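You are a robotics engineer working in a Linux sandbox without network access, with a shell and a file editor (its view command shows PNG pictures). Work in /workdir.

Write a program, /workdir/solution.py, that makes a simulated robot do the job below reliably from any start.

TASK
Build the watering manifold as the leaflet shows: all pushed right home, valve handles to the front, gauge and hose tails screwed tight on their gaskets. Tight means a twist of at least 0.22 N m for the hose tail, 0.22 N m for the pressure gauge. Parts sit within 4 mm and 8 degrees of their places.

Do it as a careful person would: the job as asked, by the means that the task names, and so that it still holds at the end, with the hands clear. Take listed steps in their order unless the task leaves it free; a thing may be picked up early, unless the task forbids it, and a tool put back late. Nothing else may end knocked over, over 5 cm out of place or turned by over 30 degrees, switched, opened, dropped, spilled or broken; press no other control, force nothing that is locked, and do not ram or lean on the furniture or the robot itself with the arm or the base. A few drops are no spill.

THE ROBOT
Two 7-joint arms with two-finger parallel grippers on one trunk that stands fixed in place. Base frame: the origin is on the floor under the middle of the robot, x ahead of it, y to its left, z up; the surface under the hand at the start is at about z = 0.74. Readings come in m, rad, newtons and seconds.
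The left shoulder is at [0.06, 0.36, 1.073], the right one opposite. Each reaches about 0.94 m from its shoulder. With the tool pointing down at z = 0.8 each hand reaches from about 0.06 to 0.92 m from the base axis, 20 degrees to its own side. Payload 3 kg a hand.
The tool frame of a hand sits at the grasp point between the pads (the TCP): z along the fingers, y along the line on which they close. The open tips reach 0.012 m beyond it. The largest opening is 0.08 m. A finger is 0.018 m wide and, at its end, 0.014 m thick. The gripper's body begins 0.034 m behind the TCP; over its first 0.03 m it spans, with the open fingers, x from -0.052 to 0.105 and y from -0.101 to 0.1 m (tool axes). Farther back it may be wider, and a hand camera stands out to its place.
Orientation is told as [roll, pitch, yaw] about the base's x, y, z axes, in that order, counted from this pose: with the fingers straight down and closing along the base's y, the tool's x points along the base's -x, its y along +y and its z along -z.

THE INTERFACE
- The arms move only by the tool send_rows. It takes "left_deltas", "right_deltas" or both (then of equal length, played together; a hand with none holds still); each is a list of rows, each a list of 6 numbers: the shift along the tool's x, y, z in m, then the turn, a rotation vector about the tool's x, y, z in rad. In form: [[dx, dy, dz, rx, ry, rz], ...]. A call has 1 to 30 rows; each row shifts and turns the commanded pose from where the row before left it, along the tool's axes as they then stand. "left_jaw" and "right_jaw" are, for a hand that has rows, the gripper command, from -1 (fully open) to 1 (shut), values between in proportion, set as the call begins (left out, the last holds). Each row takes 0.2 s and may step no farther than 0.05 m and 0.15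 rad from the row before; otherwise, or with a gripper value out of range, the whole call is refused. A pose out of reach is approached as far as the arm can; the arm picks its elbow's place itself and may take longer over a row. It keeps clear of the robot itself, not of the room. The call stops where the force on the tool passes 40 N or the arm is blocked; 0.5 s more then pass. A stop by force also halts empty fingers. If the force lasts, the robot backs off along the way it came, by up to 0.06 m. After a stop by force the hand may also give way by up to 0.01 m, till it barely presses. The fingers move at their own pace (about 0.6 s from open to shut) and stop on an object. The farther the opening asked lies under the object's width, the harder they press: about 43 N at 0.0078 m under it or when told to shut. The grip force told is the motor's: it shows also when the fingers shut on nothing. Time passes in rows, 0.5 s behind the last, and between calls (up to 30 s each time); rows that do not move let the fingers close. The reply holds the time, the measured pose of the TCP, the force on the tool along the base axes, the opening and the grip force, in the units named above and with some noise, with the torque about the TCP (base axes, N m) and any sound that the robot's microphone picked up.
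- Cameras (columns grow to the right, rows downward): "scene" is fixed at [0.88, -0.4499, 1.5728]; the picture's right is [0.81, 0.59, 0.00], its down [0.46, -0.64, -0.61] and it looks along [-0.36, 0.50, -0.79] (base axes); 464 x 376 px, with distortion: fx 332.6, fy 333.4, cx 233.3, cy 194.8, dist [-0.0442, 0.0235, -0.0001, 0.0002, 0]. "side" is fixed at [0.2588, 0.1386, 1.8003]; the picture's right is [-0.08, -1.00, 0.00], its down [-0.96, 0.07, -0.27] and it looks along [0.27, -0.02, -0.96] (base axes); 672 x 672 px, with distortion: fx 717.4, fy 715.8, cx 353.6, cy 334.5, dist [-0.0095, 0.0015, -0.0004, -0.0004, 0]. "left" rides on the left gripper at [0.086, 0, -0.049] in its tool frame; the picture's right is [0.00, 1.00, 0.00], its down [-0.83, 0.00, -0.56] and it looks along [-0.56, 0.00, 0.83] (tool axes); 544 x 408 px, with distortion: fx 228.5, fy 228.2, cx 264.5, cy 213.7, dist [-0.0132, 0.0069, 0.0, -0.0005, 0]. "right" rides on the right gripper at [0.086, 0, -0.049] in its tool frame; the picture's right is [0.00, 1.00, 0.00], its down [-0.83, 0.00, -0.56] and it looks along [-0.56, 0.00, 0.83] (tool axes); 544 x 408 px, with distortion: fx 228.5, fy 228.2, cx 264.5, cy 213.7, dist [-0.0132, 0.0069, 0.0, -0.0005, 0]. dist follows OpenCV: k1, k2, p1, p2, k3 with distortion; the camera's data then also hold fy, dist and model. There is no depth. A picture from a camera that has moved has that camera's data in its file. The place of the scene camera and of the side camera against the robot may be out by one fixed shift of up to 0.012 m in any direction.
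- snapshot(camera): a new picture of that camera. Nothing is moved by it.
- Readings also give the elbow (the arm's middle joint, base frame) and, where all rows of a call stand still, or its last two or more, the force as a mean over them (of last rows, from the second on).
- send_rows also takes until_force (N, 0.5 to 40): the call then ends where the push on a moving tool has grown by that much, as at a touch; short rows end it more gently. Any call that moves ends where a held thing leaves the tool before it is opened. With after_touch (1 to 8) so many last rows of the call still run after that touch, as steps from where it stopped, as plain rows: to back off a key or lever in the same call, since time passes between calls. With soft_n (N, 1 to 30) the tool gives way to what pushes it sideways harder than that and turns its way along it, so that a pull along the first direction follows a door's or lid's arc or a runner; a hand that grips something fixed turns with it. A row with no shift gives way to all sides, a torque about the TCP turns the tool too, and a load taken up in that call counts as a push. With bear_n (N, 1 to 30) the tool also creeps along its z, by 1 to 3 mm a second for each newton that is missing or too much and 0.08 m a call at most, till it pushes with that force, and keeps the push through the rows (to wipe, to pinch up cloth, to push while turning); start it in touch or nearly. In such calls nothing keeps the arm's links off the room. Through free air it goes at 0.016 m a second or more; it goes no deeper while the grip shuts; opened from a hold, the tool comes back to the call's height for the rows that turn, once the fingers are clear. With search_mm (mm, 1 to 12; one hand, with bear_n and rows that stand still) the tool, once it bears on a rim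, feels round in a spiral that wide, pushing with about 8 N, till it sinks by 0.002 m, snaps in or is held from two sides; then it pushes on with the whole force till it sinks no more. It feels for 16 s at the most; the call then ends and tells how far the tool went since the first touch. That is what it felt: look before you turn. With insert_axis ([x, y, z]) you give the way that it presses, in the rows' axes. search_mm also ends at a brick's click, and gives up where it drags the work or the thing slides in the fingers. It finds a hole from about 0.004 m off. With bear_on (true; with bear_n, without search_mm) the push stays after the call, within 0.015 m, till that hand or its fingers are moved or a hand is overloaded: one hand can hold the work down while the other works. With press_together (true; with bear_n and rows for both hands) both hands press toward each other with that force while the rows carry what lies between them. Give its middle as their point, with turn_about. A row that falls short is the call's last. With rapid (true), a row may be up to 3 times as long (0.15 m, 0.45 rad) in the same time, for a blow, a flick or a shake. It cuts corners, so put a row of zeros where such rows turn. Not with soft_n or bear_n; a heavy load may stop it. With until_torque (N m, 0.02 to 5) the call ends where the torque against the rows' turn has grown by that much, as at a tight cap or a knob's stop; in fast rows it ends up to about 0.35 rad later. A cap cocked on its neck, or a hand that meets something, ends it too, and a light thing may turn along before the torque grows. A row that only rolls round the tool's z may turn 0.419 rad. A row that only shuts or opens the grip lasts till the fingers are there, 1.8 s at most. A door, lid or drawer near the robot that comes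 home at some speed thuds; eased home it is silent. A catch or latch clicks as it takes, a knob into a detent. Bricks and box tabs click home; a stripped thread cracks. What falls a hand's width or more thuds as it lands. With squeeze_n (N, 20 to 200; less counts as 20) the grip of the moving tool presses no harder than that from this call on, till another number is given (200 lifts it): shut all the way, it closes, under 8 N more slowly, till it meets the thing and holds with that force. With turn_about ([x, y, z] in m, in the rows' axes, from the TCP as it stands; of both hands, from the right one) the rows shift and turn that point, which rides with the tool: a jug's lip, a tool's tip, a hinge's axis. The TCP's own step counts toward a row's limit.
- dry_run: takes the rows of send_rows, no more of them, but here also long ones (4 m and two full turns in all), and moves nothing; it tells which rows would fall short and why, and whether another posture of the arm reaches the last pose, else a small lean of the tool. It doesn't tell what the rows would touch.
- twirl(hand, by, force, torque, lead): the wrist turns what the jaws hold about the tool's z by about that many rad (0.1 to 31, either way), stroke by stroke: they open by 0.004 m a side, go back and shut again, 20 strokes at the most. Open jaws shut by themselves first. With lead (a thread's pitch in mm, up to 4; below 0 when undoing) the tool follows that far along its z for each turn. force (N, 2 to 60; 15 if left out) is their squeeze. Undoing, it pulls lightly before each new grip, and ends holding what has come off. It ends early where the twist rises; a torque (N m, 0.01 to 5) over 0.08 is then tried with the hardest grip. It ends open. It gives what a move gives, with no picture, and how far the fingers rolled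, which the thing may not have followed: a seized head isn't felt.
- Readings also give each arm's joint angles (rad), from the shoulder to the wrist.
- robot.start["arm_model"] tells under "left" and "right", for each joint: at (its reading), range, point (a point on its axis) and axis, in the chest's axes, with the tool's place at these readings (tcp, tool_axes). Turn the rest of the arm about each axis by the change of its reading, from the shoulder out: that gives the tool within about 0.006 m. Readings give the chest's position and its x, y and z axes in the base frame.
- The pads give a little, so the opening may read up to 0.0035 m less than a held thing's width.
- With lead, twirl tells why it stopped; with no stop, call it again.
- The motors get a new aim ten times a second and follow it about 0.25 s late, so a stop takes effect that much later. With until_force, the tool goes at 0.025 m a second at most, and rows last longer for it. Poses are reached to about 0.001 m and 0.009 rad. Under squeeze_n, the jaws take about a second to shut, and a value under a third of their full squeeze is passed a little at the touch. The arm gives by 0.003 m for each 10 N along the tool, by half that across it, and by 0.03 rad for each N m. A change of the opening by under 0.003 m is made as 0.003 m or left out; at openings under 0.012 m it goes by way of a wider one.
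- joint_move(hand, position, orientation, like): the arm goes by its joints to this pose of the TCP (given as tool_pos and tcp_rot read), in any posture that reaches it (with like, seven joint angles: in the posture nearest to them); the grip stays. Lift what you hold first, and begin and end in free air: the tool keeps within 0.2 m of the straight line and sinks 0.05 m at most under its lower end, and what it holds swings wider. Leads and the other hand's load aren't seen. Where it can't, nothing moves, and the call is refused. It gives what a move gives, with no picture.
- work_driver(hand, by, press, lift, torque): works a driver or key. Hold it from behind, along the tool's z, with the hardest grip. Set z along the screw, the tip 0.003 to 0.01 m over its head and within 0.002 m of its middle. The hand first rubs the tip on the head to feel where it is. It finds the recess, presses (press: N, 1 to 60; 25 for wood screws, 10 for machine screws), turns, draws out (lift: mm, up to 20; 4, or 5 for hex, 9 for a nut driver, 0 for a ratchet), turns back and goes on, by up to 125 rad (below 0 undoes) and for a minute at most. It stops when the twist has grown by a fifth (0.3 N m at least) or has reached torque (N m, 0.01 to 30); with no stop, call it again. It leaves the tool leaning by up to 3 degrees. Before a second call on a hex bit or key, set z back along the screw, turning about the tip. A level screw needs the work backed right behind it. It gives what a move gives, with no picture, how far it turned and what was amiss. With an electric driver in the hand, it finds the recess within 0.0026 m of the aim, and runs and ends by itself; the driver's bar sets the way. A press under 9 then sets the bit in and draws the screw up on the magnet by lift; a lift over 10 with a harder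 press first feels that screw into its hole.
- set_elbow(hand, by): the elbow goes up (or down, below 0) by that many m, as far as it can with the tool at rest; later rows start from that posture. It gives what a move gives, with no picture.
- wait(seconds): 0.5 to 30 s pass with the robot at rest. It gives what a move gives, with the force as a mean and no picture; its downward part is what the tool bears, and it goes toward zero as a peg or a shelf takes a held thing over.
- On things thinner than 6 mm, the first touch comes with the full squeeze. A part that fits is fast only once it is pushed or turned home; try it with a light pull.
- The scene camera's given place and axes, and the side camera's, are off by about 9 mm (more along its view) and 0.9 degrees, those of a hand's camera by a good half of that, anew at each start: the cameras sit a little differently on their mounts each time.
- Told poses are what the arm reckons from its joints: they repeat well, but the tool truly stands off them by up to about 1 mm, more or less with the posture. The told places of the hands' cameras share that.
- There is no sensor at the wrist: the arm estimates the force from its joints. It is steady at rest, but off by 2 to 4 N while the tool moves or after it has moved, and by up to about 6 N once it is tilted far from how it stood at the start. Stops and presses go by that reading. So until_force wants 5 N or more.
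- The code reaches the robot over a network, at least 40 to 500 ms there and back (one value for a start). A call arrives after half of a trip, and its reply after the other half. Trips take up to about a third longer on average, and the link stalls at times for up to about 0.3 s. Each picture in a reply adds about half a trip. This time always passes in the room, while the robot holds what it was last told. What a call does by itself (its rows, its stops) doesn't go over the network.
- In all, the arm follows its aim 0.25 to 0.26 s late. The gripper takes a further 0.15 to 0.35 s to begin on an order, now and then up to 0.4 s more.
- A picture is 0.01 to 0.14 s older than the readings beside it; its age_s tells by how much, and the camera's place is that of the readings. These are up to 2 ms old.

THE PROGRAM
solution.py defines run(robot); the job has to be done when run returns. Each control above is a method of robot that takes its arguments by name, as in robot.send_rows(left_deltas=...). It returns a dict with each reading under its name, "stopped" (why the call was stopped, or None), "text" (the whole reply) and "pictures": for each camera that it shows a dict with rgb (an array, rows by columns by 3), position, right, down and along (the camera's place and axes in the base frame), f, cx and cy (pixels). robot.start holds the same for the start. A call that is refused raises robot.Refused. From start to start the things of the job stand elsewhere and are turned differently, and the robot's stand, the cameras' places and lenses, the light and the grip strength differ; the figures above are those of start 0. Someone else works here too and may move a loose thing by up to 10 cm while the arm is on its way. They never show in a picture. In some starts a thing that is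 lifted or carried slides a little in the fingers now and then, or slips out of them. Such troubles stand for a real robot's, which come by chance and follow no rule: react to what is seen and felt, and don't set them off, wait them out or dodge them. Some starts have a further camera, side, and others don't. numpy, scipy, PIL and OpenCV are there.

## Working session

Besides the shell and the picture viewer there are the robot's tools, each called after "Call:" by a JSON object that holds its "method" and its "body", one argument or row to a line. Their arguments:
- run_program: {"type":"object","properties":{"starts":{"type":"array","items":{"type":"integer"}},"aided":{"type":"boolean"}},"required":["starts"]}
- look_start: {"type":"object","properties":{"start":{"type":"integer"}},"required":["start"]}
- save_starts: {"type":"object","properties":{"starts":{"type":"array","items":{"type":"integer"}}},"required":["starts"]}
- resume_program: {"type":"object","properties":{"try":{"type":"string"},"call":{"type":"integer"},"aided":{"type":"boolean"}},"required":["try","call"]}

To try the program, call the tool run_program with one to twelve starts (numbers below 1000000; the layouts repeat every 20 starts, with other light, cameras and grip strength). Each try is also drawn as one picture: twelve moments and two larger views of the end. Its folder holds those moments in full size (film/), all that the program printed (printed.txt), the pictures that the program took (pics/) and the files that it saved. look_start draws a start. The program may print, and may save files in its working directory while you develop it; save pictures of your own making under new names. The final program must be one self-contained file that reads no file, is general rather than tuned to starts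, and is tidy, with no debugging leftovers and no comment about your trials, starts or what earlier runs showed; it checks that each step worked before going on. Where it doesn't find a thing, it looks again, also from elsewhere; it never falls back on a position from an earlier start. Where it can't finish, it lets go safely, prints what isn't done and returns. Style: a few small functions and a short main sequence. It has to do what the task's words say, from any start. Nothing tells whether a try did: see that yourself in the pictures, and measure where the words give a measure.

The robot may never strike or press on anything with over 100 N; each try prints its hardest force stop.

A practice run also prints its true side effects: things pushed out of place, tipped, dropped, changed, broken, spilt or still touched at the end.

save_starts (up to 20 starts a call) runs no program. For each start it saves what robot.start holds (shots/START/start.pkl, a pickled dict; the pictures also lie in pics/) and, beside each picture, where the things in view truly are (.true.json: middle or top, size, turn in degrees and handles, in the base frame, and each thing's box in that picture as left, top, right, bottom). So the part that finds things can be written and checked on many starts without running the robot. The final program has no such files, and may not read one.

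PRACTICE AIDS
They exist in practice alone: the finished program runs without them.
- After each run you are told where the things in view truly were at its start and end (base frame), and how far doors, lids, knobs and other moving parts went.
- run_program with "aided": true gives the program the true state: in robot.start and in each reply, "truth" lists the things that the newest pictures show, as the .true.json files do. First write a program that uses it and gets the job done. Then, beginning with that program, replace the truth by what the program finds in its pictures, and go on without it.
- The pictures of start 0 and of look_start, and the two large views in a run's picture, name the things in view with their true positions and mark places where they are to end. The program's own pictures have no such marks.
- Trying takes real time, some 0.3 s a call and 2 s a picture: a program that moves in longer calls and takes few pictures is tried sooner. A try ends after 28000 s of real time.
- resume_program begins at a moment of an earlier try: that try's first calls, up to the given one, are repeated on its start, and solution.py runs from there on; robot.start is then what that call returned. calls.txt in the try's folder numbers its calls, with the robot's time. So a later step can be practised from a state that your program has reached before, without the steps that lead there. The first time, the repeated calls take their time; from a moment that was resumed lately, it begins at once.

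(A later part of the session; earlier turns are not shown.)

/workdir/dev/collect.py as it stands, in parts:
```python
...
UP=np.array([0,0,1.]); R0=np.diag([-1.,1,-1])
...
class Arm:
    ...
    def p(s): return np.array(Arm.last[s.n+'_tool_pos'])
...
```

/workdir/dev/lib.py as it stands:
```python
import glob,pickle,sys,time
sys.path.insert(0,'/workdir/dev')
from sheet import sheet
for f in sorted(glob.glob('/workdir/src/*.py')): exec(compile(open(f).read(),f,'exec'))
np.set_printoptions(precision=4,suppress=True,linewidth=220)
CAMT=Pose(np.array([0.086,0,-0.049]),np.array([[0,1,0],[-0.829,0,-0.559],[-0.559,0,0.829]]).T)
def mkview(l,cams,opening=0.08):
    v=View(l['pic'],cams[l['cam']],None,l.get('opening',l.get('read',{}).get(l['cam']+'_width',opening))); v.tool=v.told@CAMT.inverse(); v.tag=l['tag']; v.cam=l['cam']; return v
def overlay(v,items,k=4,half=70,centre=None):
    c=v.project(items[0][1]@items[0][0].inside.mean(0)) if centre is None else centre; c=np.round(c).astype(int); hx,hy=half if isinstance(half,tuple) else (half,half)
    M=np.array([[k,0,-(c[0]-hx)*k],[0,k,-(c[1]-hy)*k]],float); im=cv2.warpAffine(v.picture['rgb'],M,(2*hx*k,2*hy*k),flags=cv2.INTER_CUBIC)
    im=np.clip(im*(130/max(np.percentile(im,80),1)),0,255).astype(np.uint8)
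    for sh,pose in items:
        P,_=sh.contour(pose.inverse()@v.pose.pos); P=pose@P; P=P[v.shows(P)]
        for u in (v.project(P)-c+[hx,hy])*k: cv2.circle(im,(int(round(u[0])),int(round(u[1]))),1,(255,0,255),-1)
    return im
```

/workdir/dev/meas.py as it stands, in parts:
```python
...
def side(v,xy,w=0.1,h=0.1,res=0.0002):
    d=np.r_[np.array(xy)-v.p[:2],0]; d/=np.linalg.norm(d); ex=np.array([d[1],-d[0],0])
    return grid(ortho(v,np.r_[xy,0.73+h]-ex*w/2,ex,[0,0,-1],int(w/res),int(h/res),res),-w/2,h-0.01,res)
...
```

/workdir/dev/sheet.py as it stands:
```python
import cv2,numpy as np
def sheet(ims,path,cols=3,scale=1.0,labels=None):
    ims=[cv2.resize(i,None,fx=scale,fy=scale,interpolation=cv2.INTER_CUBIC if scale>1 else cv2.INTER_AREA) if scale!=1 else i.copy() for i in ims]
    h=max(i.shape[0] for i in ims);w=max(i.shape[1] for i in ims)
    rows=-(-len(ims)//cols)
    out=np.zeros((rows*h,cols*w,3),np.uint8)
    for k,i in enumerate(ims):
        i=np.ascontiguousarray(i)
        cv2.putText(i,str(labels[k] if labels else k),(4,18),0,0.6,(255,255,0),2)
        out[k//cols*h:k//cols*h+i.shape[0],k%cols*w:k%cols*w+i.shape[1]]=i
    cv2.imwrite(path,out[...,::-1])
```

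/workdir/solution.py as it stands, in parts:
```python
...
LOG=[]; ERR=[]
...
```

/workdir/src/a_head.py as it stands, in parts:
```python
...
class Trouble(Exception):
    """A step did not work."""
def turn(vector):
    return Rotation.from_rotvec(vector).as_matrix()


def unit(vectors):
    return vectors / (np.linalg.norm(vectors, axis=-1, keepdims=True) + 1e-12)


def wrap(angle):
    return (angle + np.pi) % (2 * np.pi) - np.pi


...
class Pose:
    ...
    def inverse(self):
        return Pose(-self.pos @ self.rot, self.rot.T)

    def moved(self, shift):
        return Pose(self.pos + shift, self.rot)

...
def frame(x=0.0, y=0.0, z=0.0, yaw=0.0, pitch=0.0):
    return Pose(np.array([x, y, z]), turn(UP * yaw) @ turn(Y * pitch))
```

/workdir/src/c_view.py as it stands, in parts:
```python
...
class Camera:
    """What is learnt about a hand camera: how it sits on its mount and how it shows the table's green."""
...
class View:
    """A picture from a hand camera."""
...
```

```bash
cd /workdir; cat > src/d_arm.py <<'E'
# ---------------------------------------------------------------- arms

DOWN = Pose(np.zeros(3), np.diag([-1.0, 1.0, -1.0]))
OPEN = 0.08


def hand(position, yaw=0.0, pitch=0.0):
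    """A pose of the tool. Its fingers close level; a positive pitch lifts its camera."""
    return frame(*position, yaw, pitch) @ DOWN


def rotation_between(first, second):
    return Rotation.from_matrix(second @ np.swapaxes(first, -1, -2)).as_rotvec()


class Linkage:
    """The kinematics of one arm, for many postures at once."""

    def __init__(self, model, chest):
        self.at, self.range = np.array(model['at']), np.array(model['range']).T
        self.points, self.axes = chest @ model['point'], unit(np.array(model['axis']) @ chest.rot.T)
        self.tool = chest @ Pose(np.array(model['tcp']), Rotation.from_matrix(np.transpose(model['tool_axes'])).as_matrix())

    def forward(self, angles):
        """The tool's position and rotation, and a point and the direction of each joint's axis."""
        rot, shift, points, axes = np.tile(np.eye(3), (len(angles), 1, 1)), 0, [], []
        for point, axis, angle in zip(self.points, self.axes, (angles - self.at).T):
            points.append(rot @ point + shift)
            axes.append(rot @ axis)
            rot = rot @ turn(np.outer(angle, axis))
            shift = points[-1] - rot @ point
        return rot @ self.tool.pos + shift, rot @ self.tool.rot, np.stack(points, 1), np.stack(axes, 1)

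    def solve(self, poses):
        """Joint angles with the elbow up for each pose, and their slack to the limits (below 0: out of reach)."""
        goal, facing = np.array([p.pos for p in poses]), np.array([p.rot for p in poses])
        wrist = goal - 0.2 * facing[..., 2] - self.points[0]
        plane, sense = np.arctan2(wrist[:, 1], wrist[:, 0]), self.axes[0, 2]
        angles = np.tile([0.0, 0.3, 0.0, 2.0, 0.0, 0.85, 0.0], (len(poses), 1))
        angles[:, 0] = sense * plane
        middle = self.range[:, 6].mean()
        angles[:, 6] = wrap(sense * (plane - np.arctan2(-facing[:, 0, 1], facing[:, 1, 1])) - middle) + middle
        freedom = np.array([1, 1, 0.1, 1, 1, 1, 1])
        for _ in range(30):
            position, rot, points, axes = self.forward(angles)
            error = np.c_[goal - position, 0.3 * rotation_between(rot, facing)]
            rates = np.concatenate([np.cross(axes, position[:, None] - points), 0.3 * axes], -1) * freedom[:, None]
            push = np.linalg.solve(np.swapaxes(rates, 1, 2) @ rates + 1e-4 * np.eye(6), error[..., None])
            step = (rates @ push)[..., 0] * freedom
            angles = np.clip(angles + step / np.maximum(np.abs(step).max(1, keepdims=True) / 0.3, 1), *self.range)
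        slack = np.minimum(angles - self.range[0], self.range[1] - angles)
        slack[:, 3] = np.minimum(slack[:, 3], angles[:, 3] - 0.5)
        return angles, np.where(np.linalg.norm(error, axis=1) < 0.001, slack.min(1), -1)


class Arm:
    """One arm with its gripper and camera. The arms share one dict of the newest readings."""

    def __init__(self, robot, name, readings):
        self.robot, self.name, self.readings = robot, name, readings
        self.side, self.camera = (1 if name == 'left' else -1), Camera()
        chest = Pose(np.array(readings['chest position']), np.transpose(readings['chest axes']))
        self.linkage = Linkage(readings['arm_model'][name], chest)
        self.aim = self.pose

    def read(self, what):
        return np.array(self.readings[f'{self.name}_{what}'])

    @property
    def pose(self):
        return Pose(self.read('tool_pos'), Rotation.from_euler('xyz', self.read('tcp_rot')).as_matrix()) @ DOWN

    def call(self, control, **arguments):
        """Uses a control that leaves the tool at a pose of its own; returns why it stopped, if it did."""
        self.readings.update(getattr(self.robot, control)(**arguments))
        self.aim = self.pose
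        return self.readings['stopped']

    def follow(self, poses, opening=None, **options):
        """Plays one row for each pose. Tells whether the tool got to the last one."""
        if opening is not None:
            options[f'{self.name}_jaw'] = float(np.clip(1 - 2 * opening / OPEN, -1, 1))
        for first in range(0, len(poses), 30):
            part = poses[first:first + 30]
            steps = [a.inverse() @ b for a, b in zip([self.aim] + part, part)]
            rows = [np.r_[s.pos, Rotation.from_matrix(s.rot).as_rotvec()].tolist() for s in steps]
            stopped = self.call('send_rows', **{f'{self.name}_deltas': rows}, **options)
            shift, twist = self.aim.pos - part[-1].pos, rotation_between(part[-1].rot, self.aim.rot)
            if stopped or np.linalg.norm(shift) > 0.004 or np.linalg.norm(twist) > 0.04:
                return False
            self.aim = Pose(part[-1].pos + shift / 2, turn(twist / 2) @ part[-1].rot)
        return True

    def try_move(self, goal, pace=0.04, **options):
        """Goes straight to goal, by at most pace a row."""
        shift, twist = goal.pos - self.aim.pos, rotation_between(self.aim.rot, goal.rot)
        count = int(max(np.linalg.norm(shift) / pace, np.linalg.norm(twist) / 0.13)) + 1
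        return self.follow([Pose(self.aim.pos + shift * part, turn(twist * part) @ self.aim.rot)
                            for part in np.arange(1, count + 1) / count], **options)

    def move(self, goal, pace=0.04, **options):
        if not self.try_move(goal, pace, **options):
            raise Trouble(f'the {self.name} hand did not get there: {self.readings["stopped"] or "it fell short"}')

    def settle(self, goal, within=0.0004):
        """Corrects the position till it is as close as asked."""
        self.move(goal, 0.01)
        for _ in range(8):
            if np.linalg.norm(self.pose.pos - goal.pos) > within:
                self.move(goal)

    def jaws(self, opening, **options):
        self.follow([self.aim], opening, **options)
        return float(self.read('width'))

    def swing(self, goal):
        """Goes through free air to goal, the way that the joints can, and ends with the elbow up."""
        (posture,), _ = self.linkage.solve([goal])
        now = self.read('joint angles')
        positions, rots, _, _ = self.linkage.forward(np.linspace(now, posture, 200))
        positions[:, 2] = np.linspace(self.aim.pos[2], goal.pos[2], 200)
        turns = np.linalg.norm(rotation_between(rots[:-1], rots[1:]), axis=1)
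        rows = np.cumsum(np.maximum(np.linalg.norm(np.diff(positions, axis=0), axis=1) / 0.035, turns / 0.11))
        path = [Pose(positions[k], rots[k]) for k in np.searchsorted(rows, np.arange(1, rows[-1]))]
        if not self.follow(path + [goal]) or np.abs(self.read('joint angles') - posture).max() > 0.9:
            if self.readings['stopped']:
                raise Trouble(f'the {self.name} hand was stopped on its way: {self.readings["stopped"]}')
            print('JOINT MOVE', self.name, goal.pos, posture, self.read('joint angles'), self.pose.pos)  # DEV
            self.move(self.aim.moved(UP * 0.04))
            self.call('joint_move', hand=self.name, position=(goal.pos + UP * 0.04).tolist(), like=posture.tolist(),
                      orientation=Rotation.from_matrix(goal.rot @ DOWN.rot).as_euler('xyz').tolist())
            self.move(goal)

    def look(self):
        picture = self.robot.snapshot(camera=self.name)['pictures'][self.name]
        return View(picture, self.camera, self.pose, float(self.read('width')))
E
python - <<'E'
exec(open('/workdir/dev/lib.py').read())
import json
s=pickle.load(open('/workdir/shots/0/start.pkl','rb'))
arms=[Arm(None,n,s) for n in('left','right')]
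for a in arms:
    q,sl=a.linkage.solve([a.pose]); print(q,sl,a.read('joint angles'))
    t=time.time()
    xs=np.arange(0.25,0.9,0.05); ys=np.arange(0.6,-0.61,-0.05)
    for z,yaw,pitch in((0.78,0,0),(1.0,0,0),(0.862,0,-1.08)):
        q,sl=a.linkage.solve([hand([x,y,z],yaw,pitch) for x in xs for y in ys]); print(a.name,z,pitch,time.time()-t)
        if a.name=='left':
            for x,r in zip(xs[::-1],sl.reshape(len(xs),-1)[::-1]): print('%.2f'%x,''.join('.' if v<0 else str(min(9,int(v*10))) for v in r))
for k in (0,9,12):
  for f in glob.glob(f'/workdir/shots/{k}/pics/*side.true.json'):
    for t in json.load(open(f))['things']:
        if t['name'] not in('white riser','hose tail','black gasket'): print(t)
  break
E
```

```text
[[-0.0985 -0.3065 -0.      2.3724  0.0001  1.0758 -0.0984]] [0.6645] [-0.077 -0.305 -0.019  2.372 -0.007  1.075 -0.093]
left 0.78 0 0.03840017318725586
0.85 ..023331.................
0.80 466777776540.............
0.75 7888888888764............
0.70 999999999988763..........
0.65 9999999999998874.........
0.60 99888888899999874........
0.55 876666667789999874.......
0.50 6554444556779999862......
0.45 5433333344567899976......
0.40 33211112234567999873.....
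0.35 21100000123456899985.....
0.30 10......0123457898872....
0.25 0........012356888774....
left 1.0 0 0.0777428150177002
0.85 ....121..................
0.80 45677776653..............
0.75 8999999998763............
0.70 999999999999752..........
0.65 9999999999999863.........
0.60 99988888999999974........
0.55 877766677899999973.......
0.50 7655555566789999961......
0.45 5443333445678999985......
0.40 43322222334568999972.....
0.35 32110011123457899985.....
0.30 2100...0012346799886.....
0.25 10.......012457888773....
left 0.862 -1.08 0.11817288398742676
0.85 7530000.....02...........
0.80 532..........012.........
0.75 431............02........
0.70 421.............02.......
0.65 421..............01......
0.60 4210..............1......
0.55 4310..............02.....
0.50 4320...............0.....
0.45 3220...............01....
0.40 2100................1....
0.35 10..................0....
0.30 0...................0....
0.25 0........................
[[ 0.7432 -0.1919 -0.      2.3552 -0.0015  0.9768  0.743 ]] [0.6817] [ 0.639 -0.192  0.101  2.354  0.021  0.977  0.724]
right 0.78 0 0.0380403995513916
right 1.0 0 0.07668757438659668
right 0.862 -1.08 0.11464691162109375
{'name': 'red outlet valve', 'centre': [0.756, 0.37, 0.778], 'size': [0.041, 0.062, 0.076], 'yaw': -83.0, 'tilt': 0, 'foot_top_z': [0.74, 0.816], 'box': [162, 185, 194, 235]}
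{'name': 'blue outlet valve', 'centre': [0.533, 0.436, 0.778], 'size': [0.041, 0.062, 0.076], 'yaw': -83.0, 'tilt': 0, 'foot_top_z': [0.74, 0.816]}
{'name': 'yellow outlet valve', 'centre': [0.404, 0.283, 0.778], 'size': [0.041, 0.062, 0.076], 'yaw': -81.0, 'tilt': 0, 'foot_top_z': [0.74, 0.816], 'box': [228, 412, 259, 457]}
{'name': 'threaded adaptor', 'centre': [0.702, -0.305, 0.765], 'size': [0.037, 0.037, 0.05], 'yaw': -90.0, 'tilt': 0, 'foot_top_z': [0.74, 0.79], 'box': [602, 200, 632, 230]}
{'name': 'grey stop end', 'centre': [0.461, -0.094, 0.754], 'size': [0.032, 0.032, 0.028], 'yaw': 76.0, 'tilt': 0, 'foot_top_z': [0.74, 0.767], 'box': [492, 385, 508, 390]}
```

```bash
cd /workdir; python - <<'E'
exec(open('/workdir/dev/lib.py').read())
L=pickle.load(open('runs/021_start0/log.pkl','rb'))
for l in L[:3]+L[-1:]:
    r=l['read']; print(l['tag'],r['left_tool_pos'],r['left_tcp_rot'],r['left_joint angles'],r['left_elbow'],'|',r['right_joint angles'],r['right_elbow'])
E
ls runs/021_start0/film
```

```text
pre [0.532, 0.0526, 0.8946] [0.009, -1.079, -0.003] [-1.025, -1.429, 1.957, 2.208, 2.309, 0.122, -0.66] [-0.0399, 0.0491, 1.087] | [0.185, 0.658, 0.557, 1.578, -0.38, 1.018, 0.855] [0.296, -0.2709, 1.28]
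 [0.5762, 0.0527, 0.8726] [-0.009, -1.084, 0.009] [-1.138, -1.546, 1.953, 2.091, 2.349, 0.18, -0.644] [-0.003, 0.04, 1.05] | [0.185, 0.658, 0.557, 1.578, -0.38, 1.016, 0.855] [0.296, -0.2709, 1.28]
 [0.5761, 0.0527, 0.8727] [-0.007, -1.084, 0.007] [-1.138, -1.546, 1.953, 2.091, 2.347, 0.18, -0.644] [-0.004, 0.0401, 1.0501] | [0.194, 0.665, 0.546, 1.58, -0.391, 1.009, 0.862] [0.298, -0.2701, 1.2782]
 [0.5757, 0.0526, 0.8724] [-0.009, -1.08, 0.007] [-1.136, -1.546, 1.953, 2.094, 2.342, 0.182, -0.639] [-0.0041, 0.041, 1.0499] | [0.56, 0.613, 0.094, 1.548, -0.079, 1.007, 0.841] [0.2669, -0.221, 1.284]
00_667s.png
01_667s.png
02_726s.png
03_726s.png
04_726s.png
05_787s.png
06_787s.png
07_833s.png
08_833s.png
09_833s.png
10_833s.png
11_833s.png
```

View /workdir/runs/021_start0/film.png

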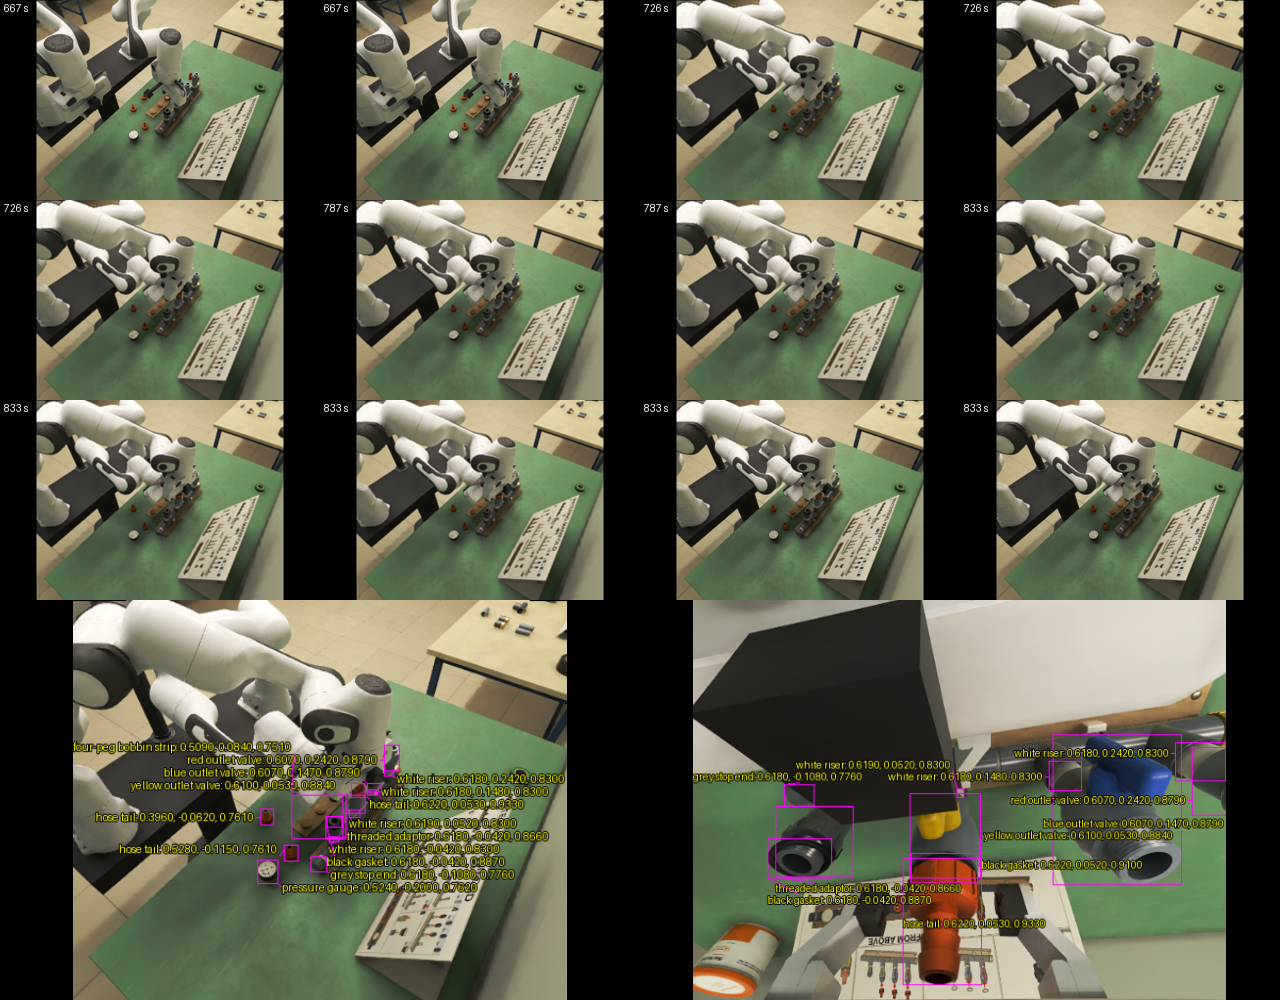

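```bash
cd /workdir; python - <<'E'
import re
s=open('src/d_arm.py').read()
a=s.index('    def solve(self'); b=s.index('class Arm:')
s=s[:a]+'''    def solve(self, poses, forearm=0.0):
        """Joint angles with the elbow up for each pose, and their slack to the limits (below 0: out of reach).

        forearm is the twist of the forearm from which the search sets out.
        """
        goal, facing = np.array([p.pos for p in poses]), np.array([p.rot for p in poses])
        wrist = goal - 0.2 * facing[..., 2] - self.points[0]
        angles = np.tile([0.0, 0.3, 0.0, 2.0, forearm, 0.85, 0.0], (len(poses), 1))
        angles[:, 0] = self.axes[0, 2] * np.arctan2(wrist[:, 1], wrist[:, 0])
        _, rot, _, axes = self.forward(angles)
        angles[:, 6] = (rotation_between(rot, facing) * axes[:, 6]).sum(1)
        freedom, middle = np.array([1, 1, 0.1, 1, 1, 1, 1]), self.range.mean(0)
        for _ in range(30):
            position, rot, points, axes = self.forward(angles)
            error = np.c_[goal - position, 0.3 * rotation_between(rot, facing)]
            rates = np.concatenate([np.cross(axes, position[:, None] - points), 0.3 * axes], -1) * freedom[:, None]
            push = np.linalg.solve(np.swapaxes(rates, 1, 2) @ rates + 1e-4 * np.eye(6), error[..., None])
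            step = (rates @ push)[..., 0] * freedom
            angles = wrap(angles + step / np.maximum(np.abs(step).max(1, keepdims=True) / 0.3, 1) - middle) + middle
        slack = np.minimum(angles - self.range[0], self.range[1] - angles)
        slack[:, 3] = np.minimum(slack[:, 3], angles[:, 3] - 0.5)
        return angles, np.where(np.linalg.norm(error, axis=1) < 0.001, slack.min(1), -1)


'''+s[b:]
open('src/d_arm.py','w').write(s)
E
python - <<'E'
exec(open('/workdir/dev/lib.py').read())
s=pickle.load(open('/workdir/shots/0/start.pkl','rb'))
a=Arm(None,'left',s)
xs=np.arange(0.25,0.9,0.05); ys=np.arange(0.6,-0.41,-0.05)
for z,yaw,pitch in((0.78,0,0),(0.862,0,-1.08),(0.862,-0.4,-1.08),(0.862,0.3,-1.2),(0.776,1.57,-0.7),(0.776,-1.57,1.08)):
    print(z,yaw,pitch); out=[]
    for f in (0,2,-2):
        q,sl=a.linkage.solve([hand([x,y,z],yaw,pitch) for x in xs for y in ys],f); out.append(sl.reshape(len(xs),-1)[::-1])
        if pitch: print(f,q[7*len(ys)+11].round(2),q[6*len(ys)+7].round(2))
    for k,x in enumerate(xs[::-1]): print('%.2f'%x,'   '.join(''.join('.' if v<0 else str(min(9,int(v*10))) for v in o[k]) for o in out))
E
```

```text
0.78 0 0
0.85 ..023331.............   ..023331.............   ..023331.............
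0.80 466777776540.........   466777776540.........   466777776540.........
0.75 7888888888764........   7888888888764........   7888888888764........
0.70 999999999988763......   999999999988763......   999999999988763......
0.65 9999999999998874.....   9999999999998874.....   9999999999998874.....
0.60 99888888899999874....   99888888899999874....   99888888899999874....
0.55 876666667789999874...   876666667789999874...   876666667789999874...
0.50 6554444556779999862..   6554444556779999862..   6554444556779999862..
0.45 5433333344567899976..   5433333344567899976..   5433333344567899976..
0.40 33211112234567999873.   33211112234567999873.   33211112234567999873.
0.35 21100000123456899985.   21100000123456899985.   21100000123456899985.
0.30 10......0123457898872   100000000123457898872   100000000123457888872
0.25 0........012356888774   000000000012356888774   000000000012356887774
0.862 0 -1.08
0 [ 0.62  0.46 -0.01  2.16 -2.24  0.68 -3.6 ] [ 0.28  0.21 -0.01  2.56 -2.78  0.73 -3.29]
2 [ 0.62  0.46 -0.02  2.16 -2.24  0.68 -3.6 ] [ 0.28  0.21 -0.    2.56 -2.78  0.73 -3.29]
-2 [ 0.6   0.46 -0.    2.16 -2.24  0.69 -3.61] [ 0.27  0.21  0.    2.56 -2.78  0.73 -3.29]
0.85 75300.01....02.......   6531...1.............   7531..00....12.......
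0.80 532....00.....12.....   5320...10............   5320...10....012.....
0.75 431....010.....02....   4310...010...........   4310...010.....02....
0.70 421....0210.....02...   421....0210..........   421....0210.....02...
0.65 421....0110......01..   421....01100.........   421....0110......01..
0.60 4210...02210......1..   4310...02210.........   4210...02110......1..
0.55 4310...022100.....02.   4310...022100........   4310...022100.....02.
0.50 4320...122110......0.   4320...122110........   4320...122110......0.
0.45 3220...1222100.....01   3220...1222100.......   3220...1222100.....01
0.40 2100...0112100......1   2100...0112100.......   2100...0112100......1
0.35 10.......02110......0   10.......0211........   10.......02110......0
0.30 0........011100.....0   0........011.........   0........011100.....0
0.25 0.........12100......   0....................   ..........12100......
0.862 -0.4 -1.08
0 [ 0.81  0.75 -0.25  2.3   0.15 -0.94  0.17] [ 0.17  0.21  0.01  2.57  2.85  0.72 -3.02]
2 [ 0.54  0.45 -0.01  2.15 -2.91  0.54 -3.27] [ 0.18  0.21 -0.    2.57  2.85  0.72 -3.02]
-2 [ 0.53  0.45  0.    2.15 -2.91  0.54 -3.28] [ 0.18  0.21  0.    2.57  2.85  0.72 -3.02]
0.85 788887654211230......   788887654321131......   ..888765431..20......
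0.80 899865432..00102.....   8997654320....33.....   .998654320..0.02.....
0.75 998764321....1..2....   998764321....0..3....   998764321....0..2....
0.70 997654210....1...2...   997654210...01.......   998654210...01...2...
0.65 98765321....010...2..   98765321....010......   98765321....010...2..
0.60 87664320....010...02.   87664320....010......   87664320....010...02.
0.55 66544310...0110....11   66544310...0110......   66544310...0110....11
0.50 5443321....02110....2   5443321....02110.....   5443321....0210.....2
0.45 4322111...012110....0   4322111...012110.....   .322111...012110....0
0.40 32100.....122110....0   32100.....122110.....   .2100.....122110....0
0.35 210......0122110.....   210......0122110.....   ..0......0122110.....
0.30 21........012110.....   21........012110.....   ..........012110.....
0.25 20.........12110.....   20.........12110.....   ...........12110.....
0.862 0.3 -1.2
0 [ 0.72  0.52 -0.01  2.11 -1.89  0.98 -3.65] [ 0.41  0.26 -0.01  2.57 -2.33  0.97 -3.38]
2 [ 0.75  0.52 -0.04  2.11 -1.88  0.97 -3.65] [ 0.4   0.26 -0.01  2.57 -2.33  0.97 -3.38]
-2 [ 0.71  0.52 -0.    2.11 -1.89  0.98 -3.65] [ 0.4   0.26 -0.    2.57 -2.33  0.97 -3.38]
0.85 ...110......01.......   ..0100...............   ..0100......01.......
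0.80 ...0110.......0......   ...0110..............   ...0110.......0......
0.75 ...011100......0.....   ...011100............   ...01110.......0.....
0.70 ....121100......0....   ....121100...........   ....121100......0....
0.65 ....0221100......1...   ....0221100..........   ....0221100......1...
0.60 ....0222110..........   ....0222110..........   ....0222110..........
0.55 ....02322110......0..   ....02322110.........   ....02322110......0..
0.50 0...022322100........   0...022322100........   0...022322100........
0.45 1...001122110........   1...00112211.........   1...001122110........
0.40 10....00122100.....0.   10....00122..........   10....00122100.....0.
0.35 0.......022110.......   0.......02...........   0.......022110.......
0.30 ........0122100......   .....................   ........0122100......
0.25 .........122100......   ...................2.   .........122100......
0.776 1.57 -0.7
0 [ 0.67  0.91 -0.    1.47 -0.55  1.29 -3.74] [ 0.4   0.57 -0.01  2.12 -0.82  0.95 -3.66]
2 [ 0.69  0.91 -0.03  1.47 -0.53  1.28 -3.75] [ 0.44  0.57 -0.05  2.12 -0.79  0.93 -3.67]
-2 [ 0.67  0.91  0.    1.47 -0.56  1.29 -3.74] [ 0.39  0.57  0.    2.12 -0.82  0.95 -3.66]
0.85 .011.................   .011.................   .011.................
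0.80 100..................   3100.................   100..................
0.75 0....................   421..................   0....................
0.70 .....................   4530.................   .....................
0.65 .....................   ...5.................   .....................
0.60 .....................   ....5................   .....................
0.55 .....................   .....2...............   .....................
0.50 ..0000000000000......   ......000000000......   ..0000000000000......
0.45 0011111111111000.....   ......1111111000.....   0011111111111100.....
0.40 11222222211111111....   ......22211111111....   11222222211111111....
0.35 22222232222222221....   0.....32222222211....   22222232222222221....
0.30 211111123322222221...   2....1123322222221...   211111123322222221...
0.25 100..0012333333332...   10.000012333333332...   100..0012333333332...
0.776 -1.57 1.08
0 [ 0.76  1.17 -0.01  1.1  -0.71  1.73 -0.61] [ 0.52  0.74 -0.01  1.93 -0.91  1.34 -0.42]
2 [ 0.76  1.17 -0.01  1.1  -0.7   1.73 -0.61] [ 0.52  0.74 -0.01  1.93 -0.9   1.34 -0.42]
-2 [ 0.75  1.17  0.    1.09 -0.71  1.73 -0.6 ] [ 0.51  0.74  0.    1.93 -0.91  1.34 -0.41]
0.85 .....................   .....................   .....................
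0.80 5555430..............   5555430..............   5555430..............
0.75 666666542............   666666542............   666666542............
0.70 8888777654...........   8888777654...........   8888777654...........
0.65 999998877651.........   999998877651.........   999998877651.........
0.60 9999999887651........   9999999887651........   9999999887651........
0.55 8888999998765........   8888999998765........   8888999998765........
0.50 77777789998764.......   77777789998764.......   77777789998764.......
0.45 655566789998762......   655566789998762......   655566789998762......
0.40 444445567999875......   444445567999875......   444445567999875......
0.35 3333344568998762.....   3333344568998762.....   3333344568998762.....
0.30 2212223457899874.....   2212223457899874.....   2212223457899874.....
0.25 1000112356799875.....   1000112356799875.....   1000112356799875.....
```

```bash
cd /workdir; python - <<'E'
import re
s=open('src/d_arm.py').read()
s=s.replace("def solve(self, poses, forearm=0.0):","def solve(self, poses, upper=0.0, forearm=0.0):").replace("[0.0, 0.3, 0.0, 2.0, forearm, 0.85, 0.0]","[0.0, 0.3, upper, 2.0, forearm, 0.85, 0.0]").replace("[1, 1, 0.1, 1, 1, 1, 1]","[1, 1, 0.03, 1, 1, 1, 1]")
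open('src/d_arm.py','w').write(s)
E
python - <<'E'
exec(open('/workdir/dev/lib.py').read())
s=pickle.load(open('/workdir/shots/0/start.pkl','rb'))
a=Arm(None,'left',s)
rng=np.random.default_rng(0)
def rsolve(pose,N=300):
    L=a.linkage; q=rng.uniform(L.range[0],L.range[1],(N,7)); q[:,3]=2; middle=L.range.mean(0)
    for _ in range(50):
        p,rot,pts,ax=L.forward(q); e=np.c_[pose.pos-p,0.3*rotation_between(rot,pose.rot)]
        J=np.concatenate([np.cross(ax,p[:,None]-pts),0.3*ax],-1)
        st=(J@np.linalg.solve(np.swapaxes(J,1,2)@J+1e-4*np.eye(6),e[...,None]))[...,0]
        q=wrap(q+st/np.maximum(np.abs(st).max(1,keepdims=True)/0.3,1)-middle)+middle
    sl=np.minimum(q-L.range[0],L.range[1]-q); ok=np.linalg.norm(e,axis=1)<1e-3
    return q[ok],sl[ok].min(1),pts[ok]
for x in (0.47,0.56,0.64):
  for y in (0.3,0.2,0.1,0,-0.1,-0.2):
    q,sl,pts=rsolve(hand([x,y,0.862],0,-1.08),1500)
    if not len(q): print(x,y,'none'); continue
    w=unit(pts[:,4]-pts[:,0]); up=unit(UP-w*(w@UP)[:,None]); e=pts[:,3]-pts[:,0]; sw=np.degrees(np.arctan2((e*np.cross(up,w)).sum(1),(e*up).sum(1)))
    print(x,y,' '.join('%4s'%('.' if not(m:=(np.abs(sw-c)<8)&(sl>0)).any() else '%.2f'%sl[m].max()) for c in range(-120,121,15)))
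print(' '*8,' '.join('%4d'%c for c in range(-120,121,15)),' (+ = elbow outward)')
E
```

```text
0.47 0.3    .    .    .    .    .    .    .    .    .    .    .    .    .    .    .    .    .
0.47 0.2    . 0.02 0.09    .    . 0.18 0.28 0.31 0.31 0.21    .    . 0.04 0.02    .    .    .
0.47 0.1    .    . 0.19 0.26 0.33 0.55 0.55 0.48 0.28 0.12    .    .    . 0.11 0.05    .    .
0.47 0    .    . 0.15 0.36 0.58 0.47 0.33 0.21 0.11 0.01    .    .    . 0.11 0.13    .    .
0.47 -0.1    .    . 0.14 0.43 0.47 0.15 0.05    .    .    .    .    .    . 0.10 0.14    .    .
0.47 -0.2    .    . 0.13 0.38 0.45 0.09    .    .    .    .    .    .    . 0.13 0.15    .    .
0.56 0.3    .    .    .    .    .    .    .    .    .    .    .    .    .    .    .    .    .
0.56 0.2    .    . 0.09 0.03    . 0.02 0.15 0.22 0.24 0.17    .    . 0.08 0.05    .    .    .
0.56 0.1    .    . 0.13 0.23 0.09 0.39 0.49 0.48 0.26 0.06    .    . 0.10 0.14 0.04    .    .
0.56 0    . 0.00 0.11 0.33 0.62 0.62 0.35 0.20 0.06    .    .    . 0.06 0.17 0.12    .    .
0.56 -0.1    . 0.00 0.13 0.35 0.46 0.16 0.09    .    .    .    .    . 0.07 0.20 0.17    .    .
0.56 -0.2    .    . 0.10 0.33 0.45 0.18    .    .    .    .    . 0.01 0.11 0.21 0.18    .    .
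0.64 0.3    .    . 0.01    .    .    .    .    .    .    .    . 0.01 0.01    .    .    .    .
0.64 0.2    .    . 0.11 0.10    .    . 0.08 0.18 0.21 0.11    . 0.02 0.12 0.08    .    .    .
0.64 0.1    .    . 0.13 0.24 0.08 0.30 0.44 0.44 0.19    .    .    . 0.17 0.17 0.05    .    .
0.64 0    .    . 0.06 0.29 0.58 0.58 0.30 0.13    .    .    . 0.00 0.15 0.21 0.12    .    .
0.64 -0.1    .    . 0.08 0.29 0.45 0.11 0.07    .    .    .    . 0.04 0.17 0.24 0.16    .    .
0.64 -0.2    .    . 0.07 0.29 0.44 0.32 0.07    .    .    . 0.04 0.12 0.22 0.26 0.15    .    .
         -120 -105  -90  -75  -60  -45  -30  -15    0   15   30   45   60   75   90  105  120  (+ = elbow outward)
```

```bash
cd /workdir; python - <<'E'
s=open('src/d_arm.py').read()
a=s.index('    def solve(self'); b=s.index('class Arm:')
s=s[:a]+'''    def solve(self, poses, seeds=None):
        """Joint angles for each pose, and their slack to the limits (below 0: out of reach).

        Without seeds to set out from, the elbow stays up.
        """
        goal, facing = np.array([p.pos for p in poses]), np.array([p.rot for p in poses])
        angles, freedom, middle = seeds, np.ones(7), self.range.mean(0)
        if seeds is None:
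            wrist = goal - 0.2 * facing[..., 2] - self.points[0]
            angles, freedom[2] = np.tile([0.0, 0.3, 0.0, 2.0, 0.0, 0.85, 0.0], (len(poses), 1)), 0
            angles[:, 0] = self.axes[0, 2] * np.arctan2(wrist[:, 1], wrist[:, 0])
            _, rot, _, axes = self.forward(angles)
            angles[:, 6] = (rotation_between(rot, facing) * axes[:, 6]).sum(1)
        for _ in range(20 if seeds is None else 50):
            position, rot, points, axes = self.forward(angles)
            error = np.c_[goal - position, 0.3 * rotation_between(rot, facing)]
            rates = np.concatenate([np.cross(axes, position[:, None] - points), 0.3 * axes], -1) * freedom[:, None]
            push = np.linalg.solve(np.swapaxes(rates, 1, 2) @ rates + 1e-4 * np.eye(6), error[..., None])
            step = (rates @ push)[..., 0]
            angles = wrap(angles + step / np.maximum(np.abs(step).max(1, keepdims=True) / 0.3, 1) - middle) + middle
        slack = np.minimum(angles - self.range[0], self.range[1] - angles)
        slack[:, 3] = np.minimum(slack[:, 3], angles[:, 3] - 0.5)
        return angles, np.where(np.linalg.norm(error, axis=1) < 0.001, slack.min(1), -1)


'''+s[b:]
open('src/d_arm.py','w').write(s)
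E
cat > dev/collect2.py <<'E'
import pickle
np.set_printoptions(precision=3,suppress=True,linewidth=200)
def run(robot):
    R=dict(robot.start); arms=[Arm(robot,'left',R),Arm(robot,'right',R)]; T={}; LOG=[]
    def snap(a,tag):
        r=robot.snapshot(camera=a.name); LOG.append(dict(tag=tag,cam=a.name,pic=r['pictures'][a.name],pose=(a.pose.pos,a.pose.rot),opening=float(a.read('width'))))
        for t in r['truth']: T[t['name'],tuple(t['centre'])]=t
    def park(a): a.swing(hand([0.33,0.56*a.side,1.08]))
    try:
        for a in arms: park(a)
        for a in arms:
            for x,y,pitch in((0.40,0.42,0.35),(0.62,0.38,0.55),(0.62,0.10,0.55),(0.40,0.14,0.35)):
                a.swing(hand([x,y*a.side,1.0],0,pitch)); snap(a,'survey')
            park(a)
        G=np.mean([c for n,c in T if 'gasket' in n],0)
        for a in arms:
            for yaw,pitch,d in((0,0,0.2),(-1.3,0.15,0.21),(-2.6,0.3,0.22),(0,0.6,0.22),(1.0,0,0.2)):
                C=[]
                for dy in (0,0.05,0.1,0.15):
                    for k in (1,0.8):
                        h=hand([0,0,0],yaw*a.side*k,pitch); C.append(h.moved(G+[0.04,dy*a.side,0]-h@(np.array([0.086,0,-0.049])+d*np.array([-0.56,0,0.83]))))
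                ok=a.linkage.solve(C)[1]>0.15
                if ok.any(): a.swing(C[ok.argmax()]); snap(a,'cal')
                else: print('no cal',a.name,yaw)
            for (n,c) in sorted(T,key=lambda k:k[1][1]):
                if 'gasket' in n or 'strip' in n or 'leaf' in n or 'manif' in n or (c[1]>0.0)!=(a.side>0): continue
                h=hand([c[0],c[1],0.87],np.arctan2(c[1]-0.36*a.side,c[0]-0.06))
                if a.linkage.solve([h])[1][0]>0.03: a.swing(h); snap(a,'near '+n)
                else: print('unreachable',n,c)
            a.move(a.aim.moved(UP*0.1)); park(a)
    finally:
        pickle.dump(dict(log=LOG,truth=list(T.values())),open('log.pkl','wb')); print('t',R['t'])
E
cat > dev/build.sh <<'E'
#!/bin/bash
# usage: build.sh [extra files]
cd /workdir; python - "$@" <<'P'
import glob,sys
open('solution.py','w').write('\n\n'.join(open(f).read() for f in sorted(glob.glob('src/*.py'))+sys.argv[1:]))
P
E
chmod +x dev/build.sh; dev/build.sh dev/collect2.py; python -c "import solution"
```

```text
(no output)
```

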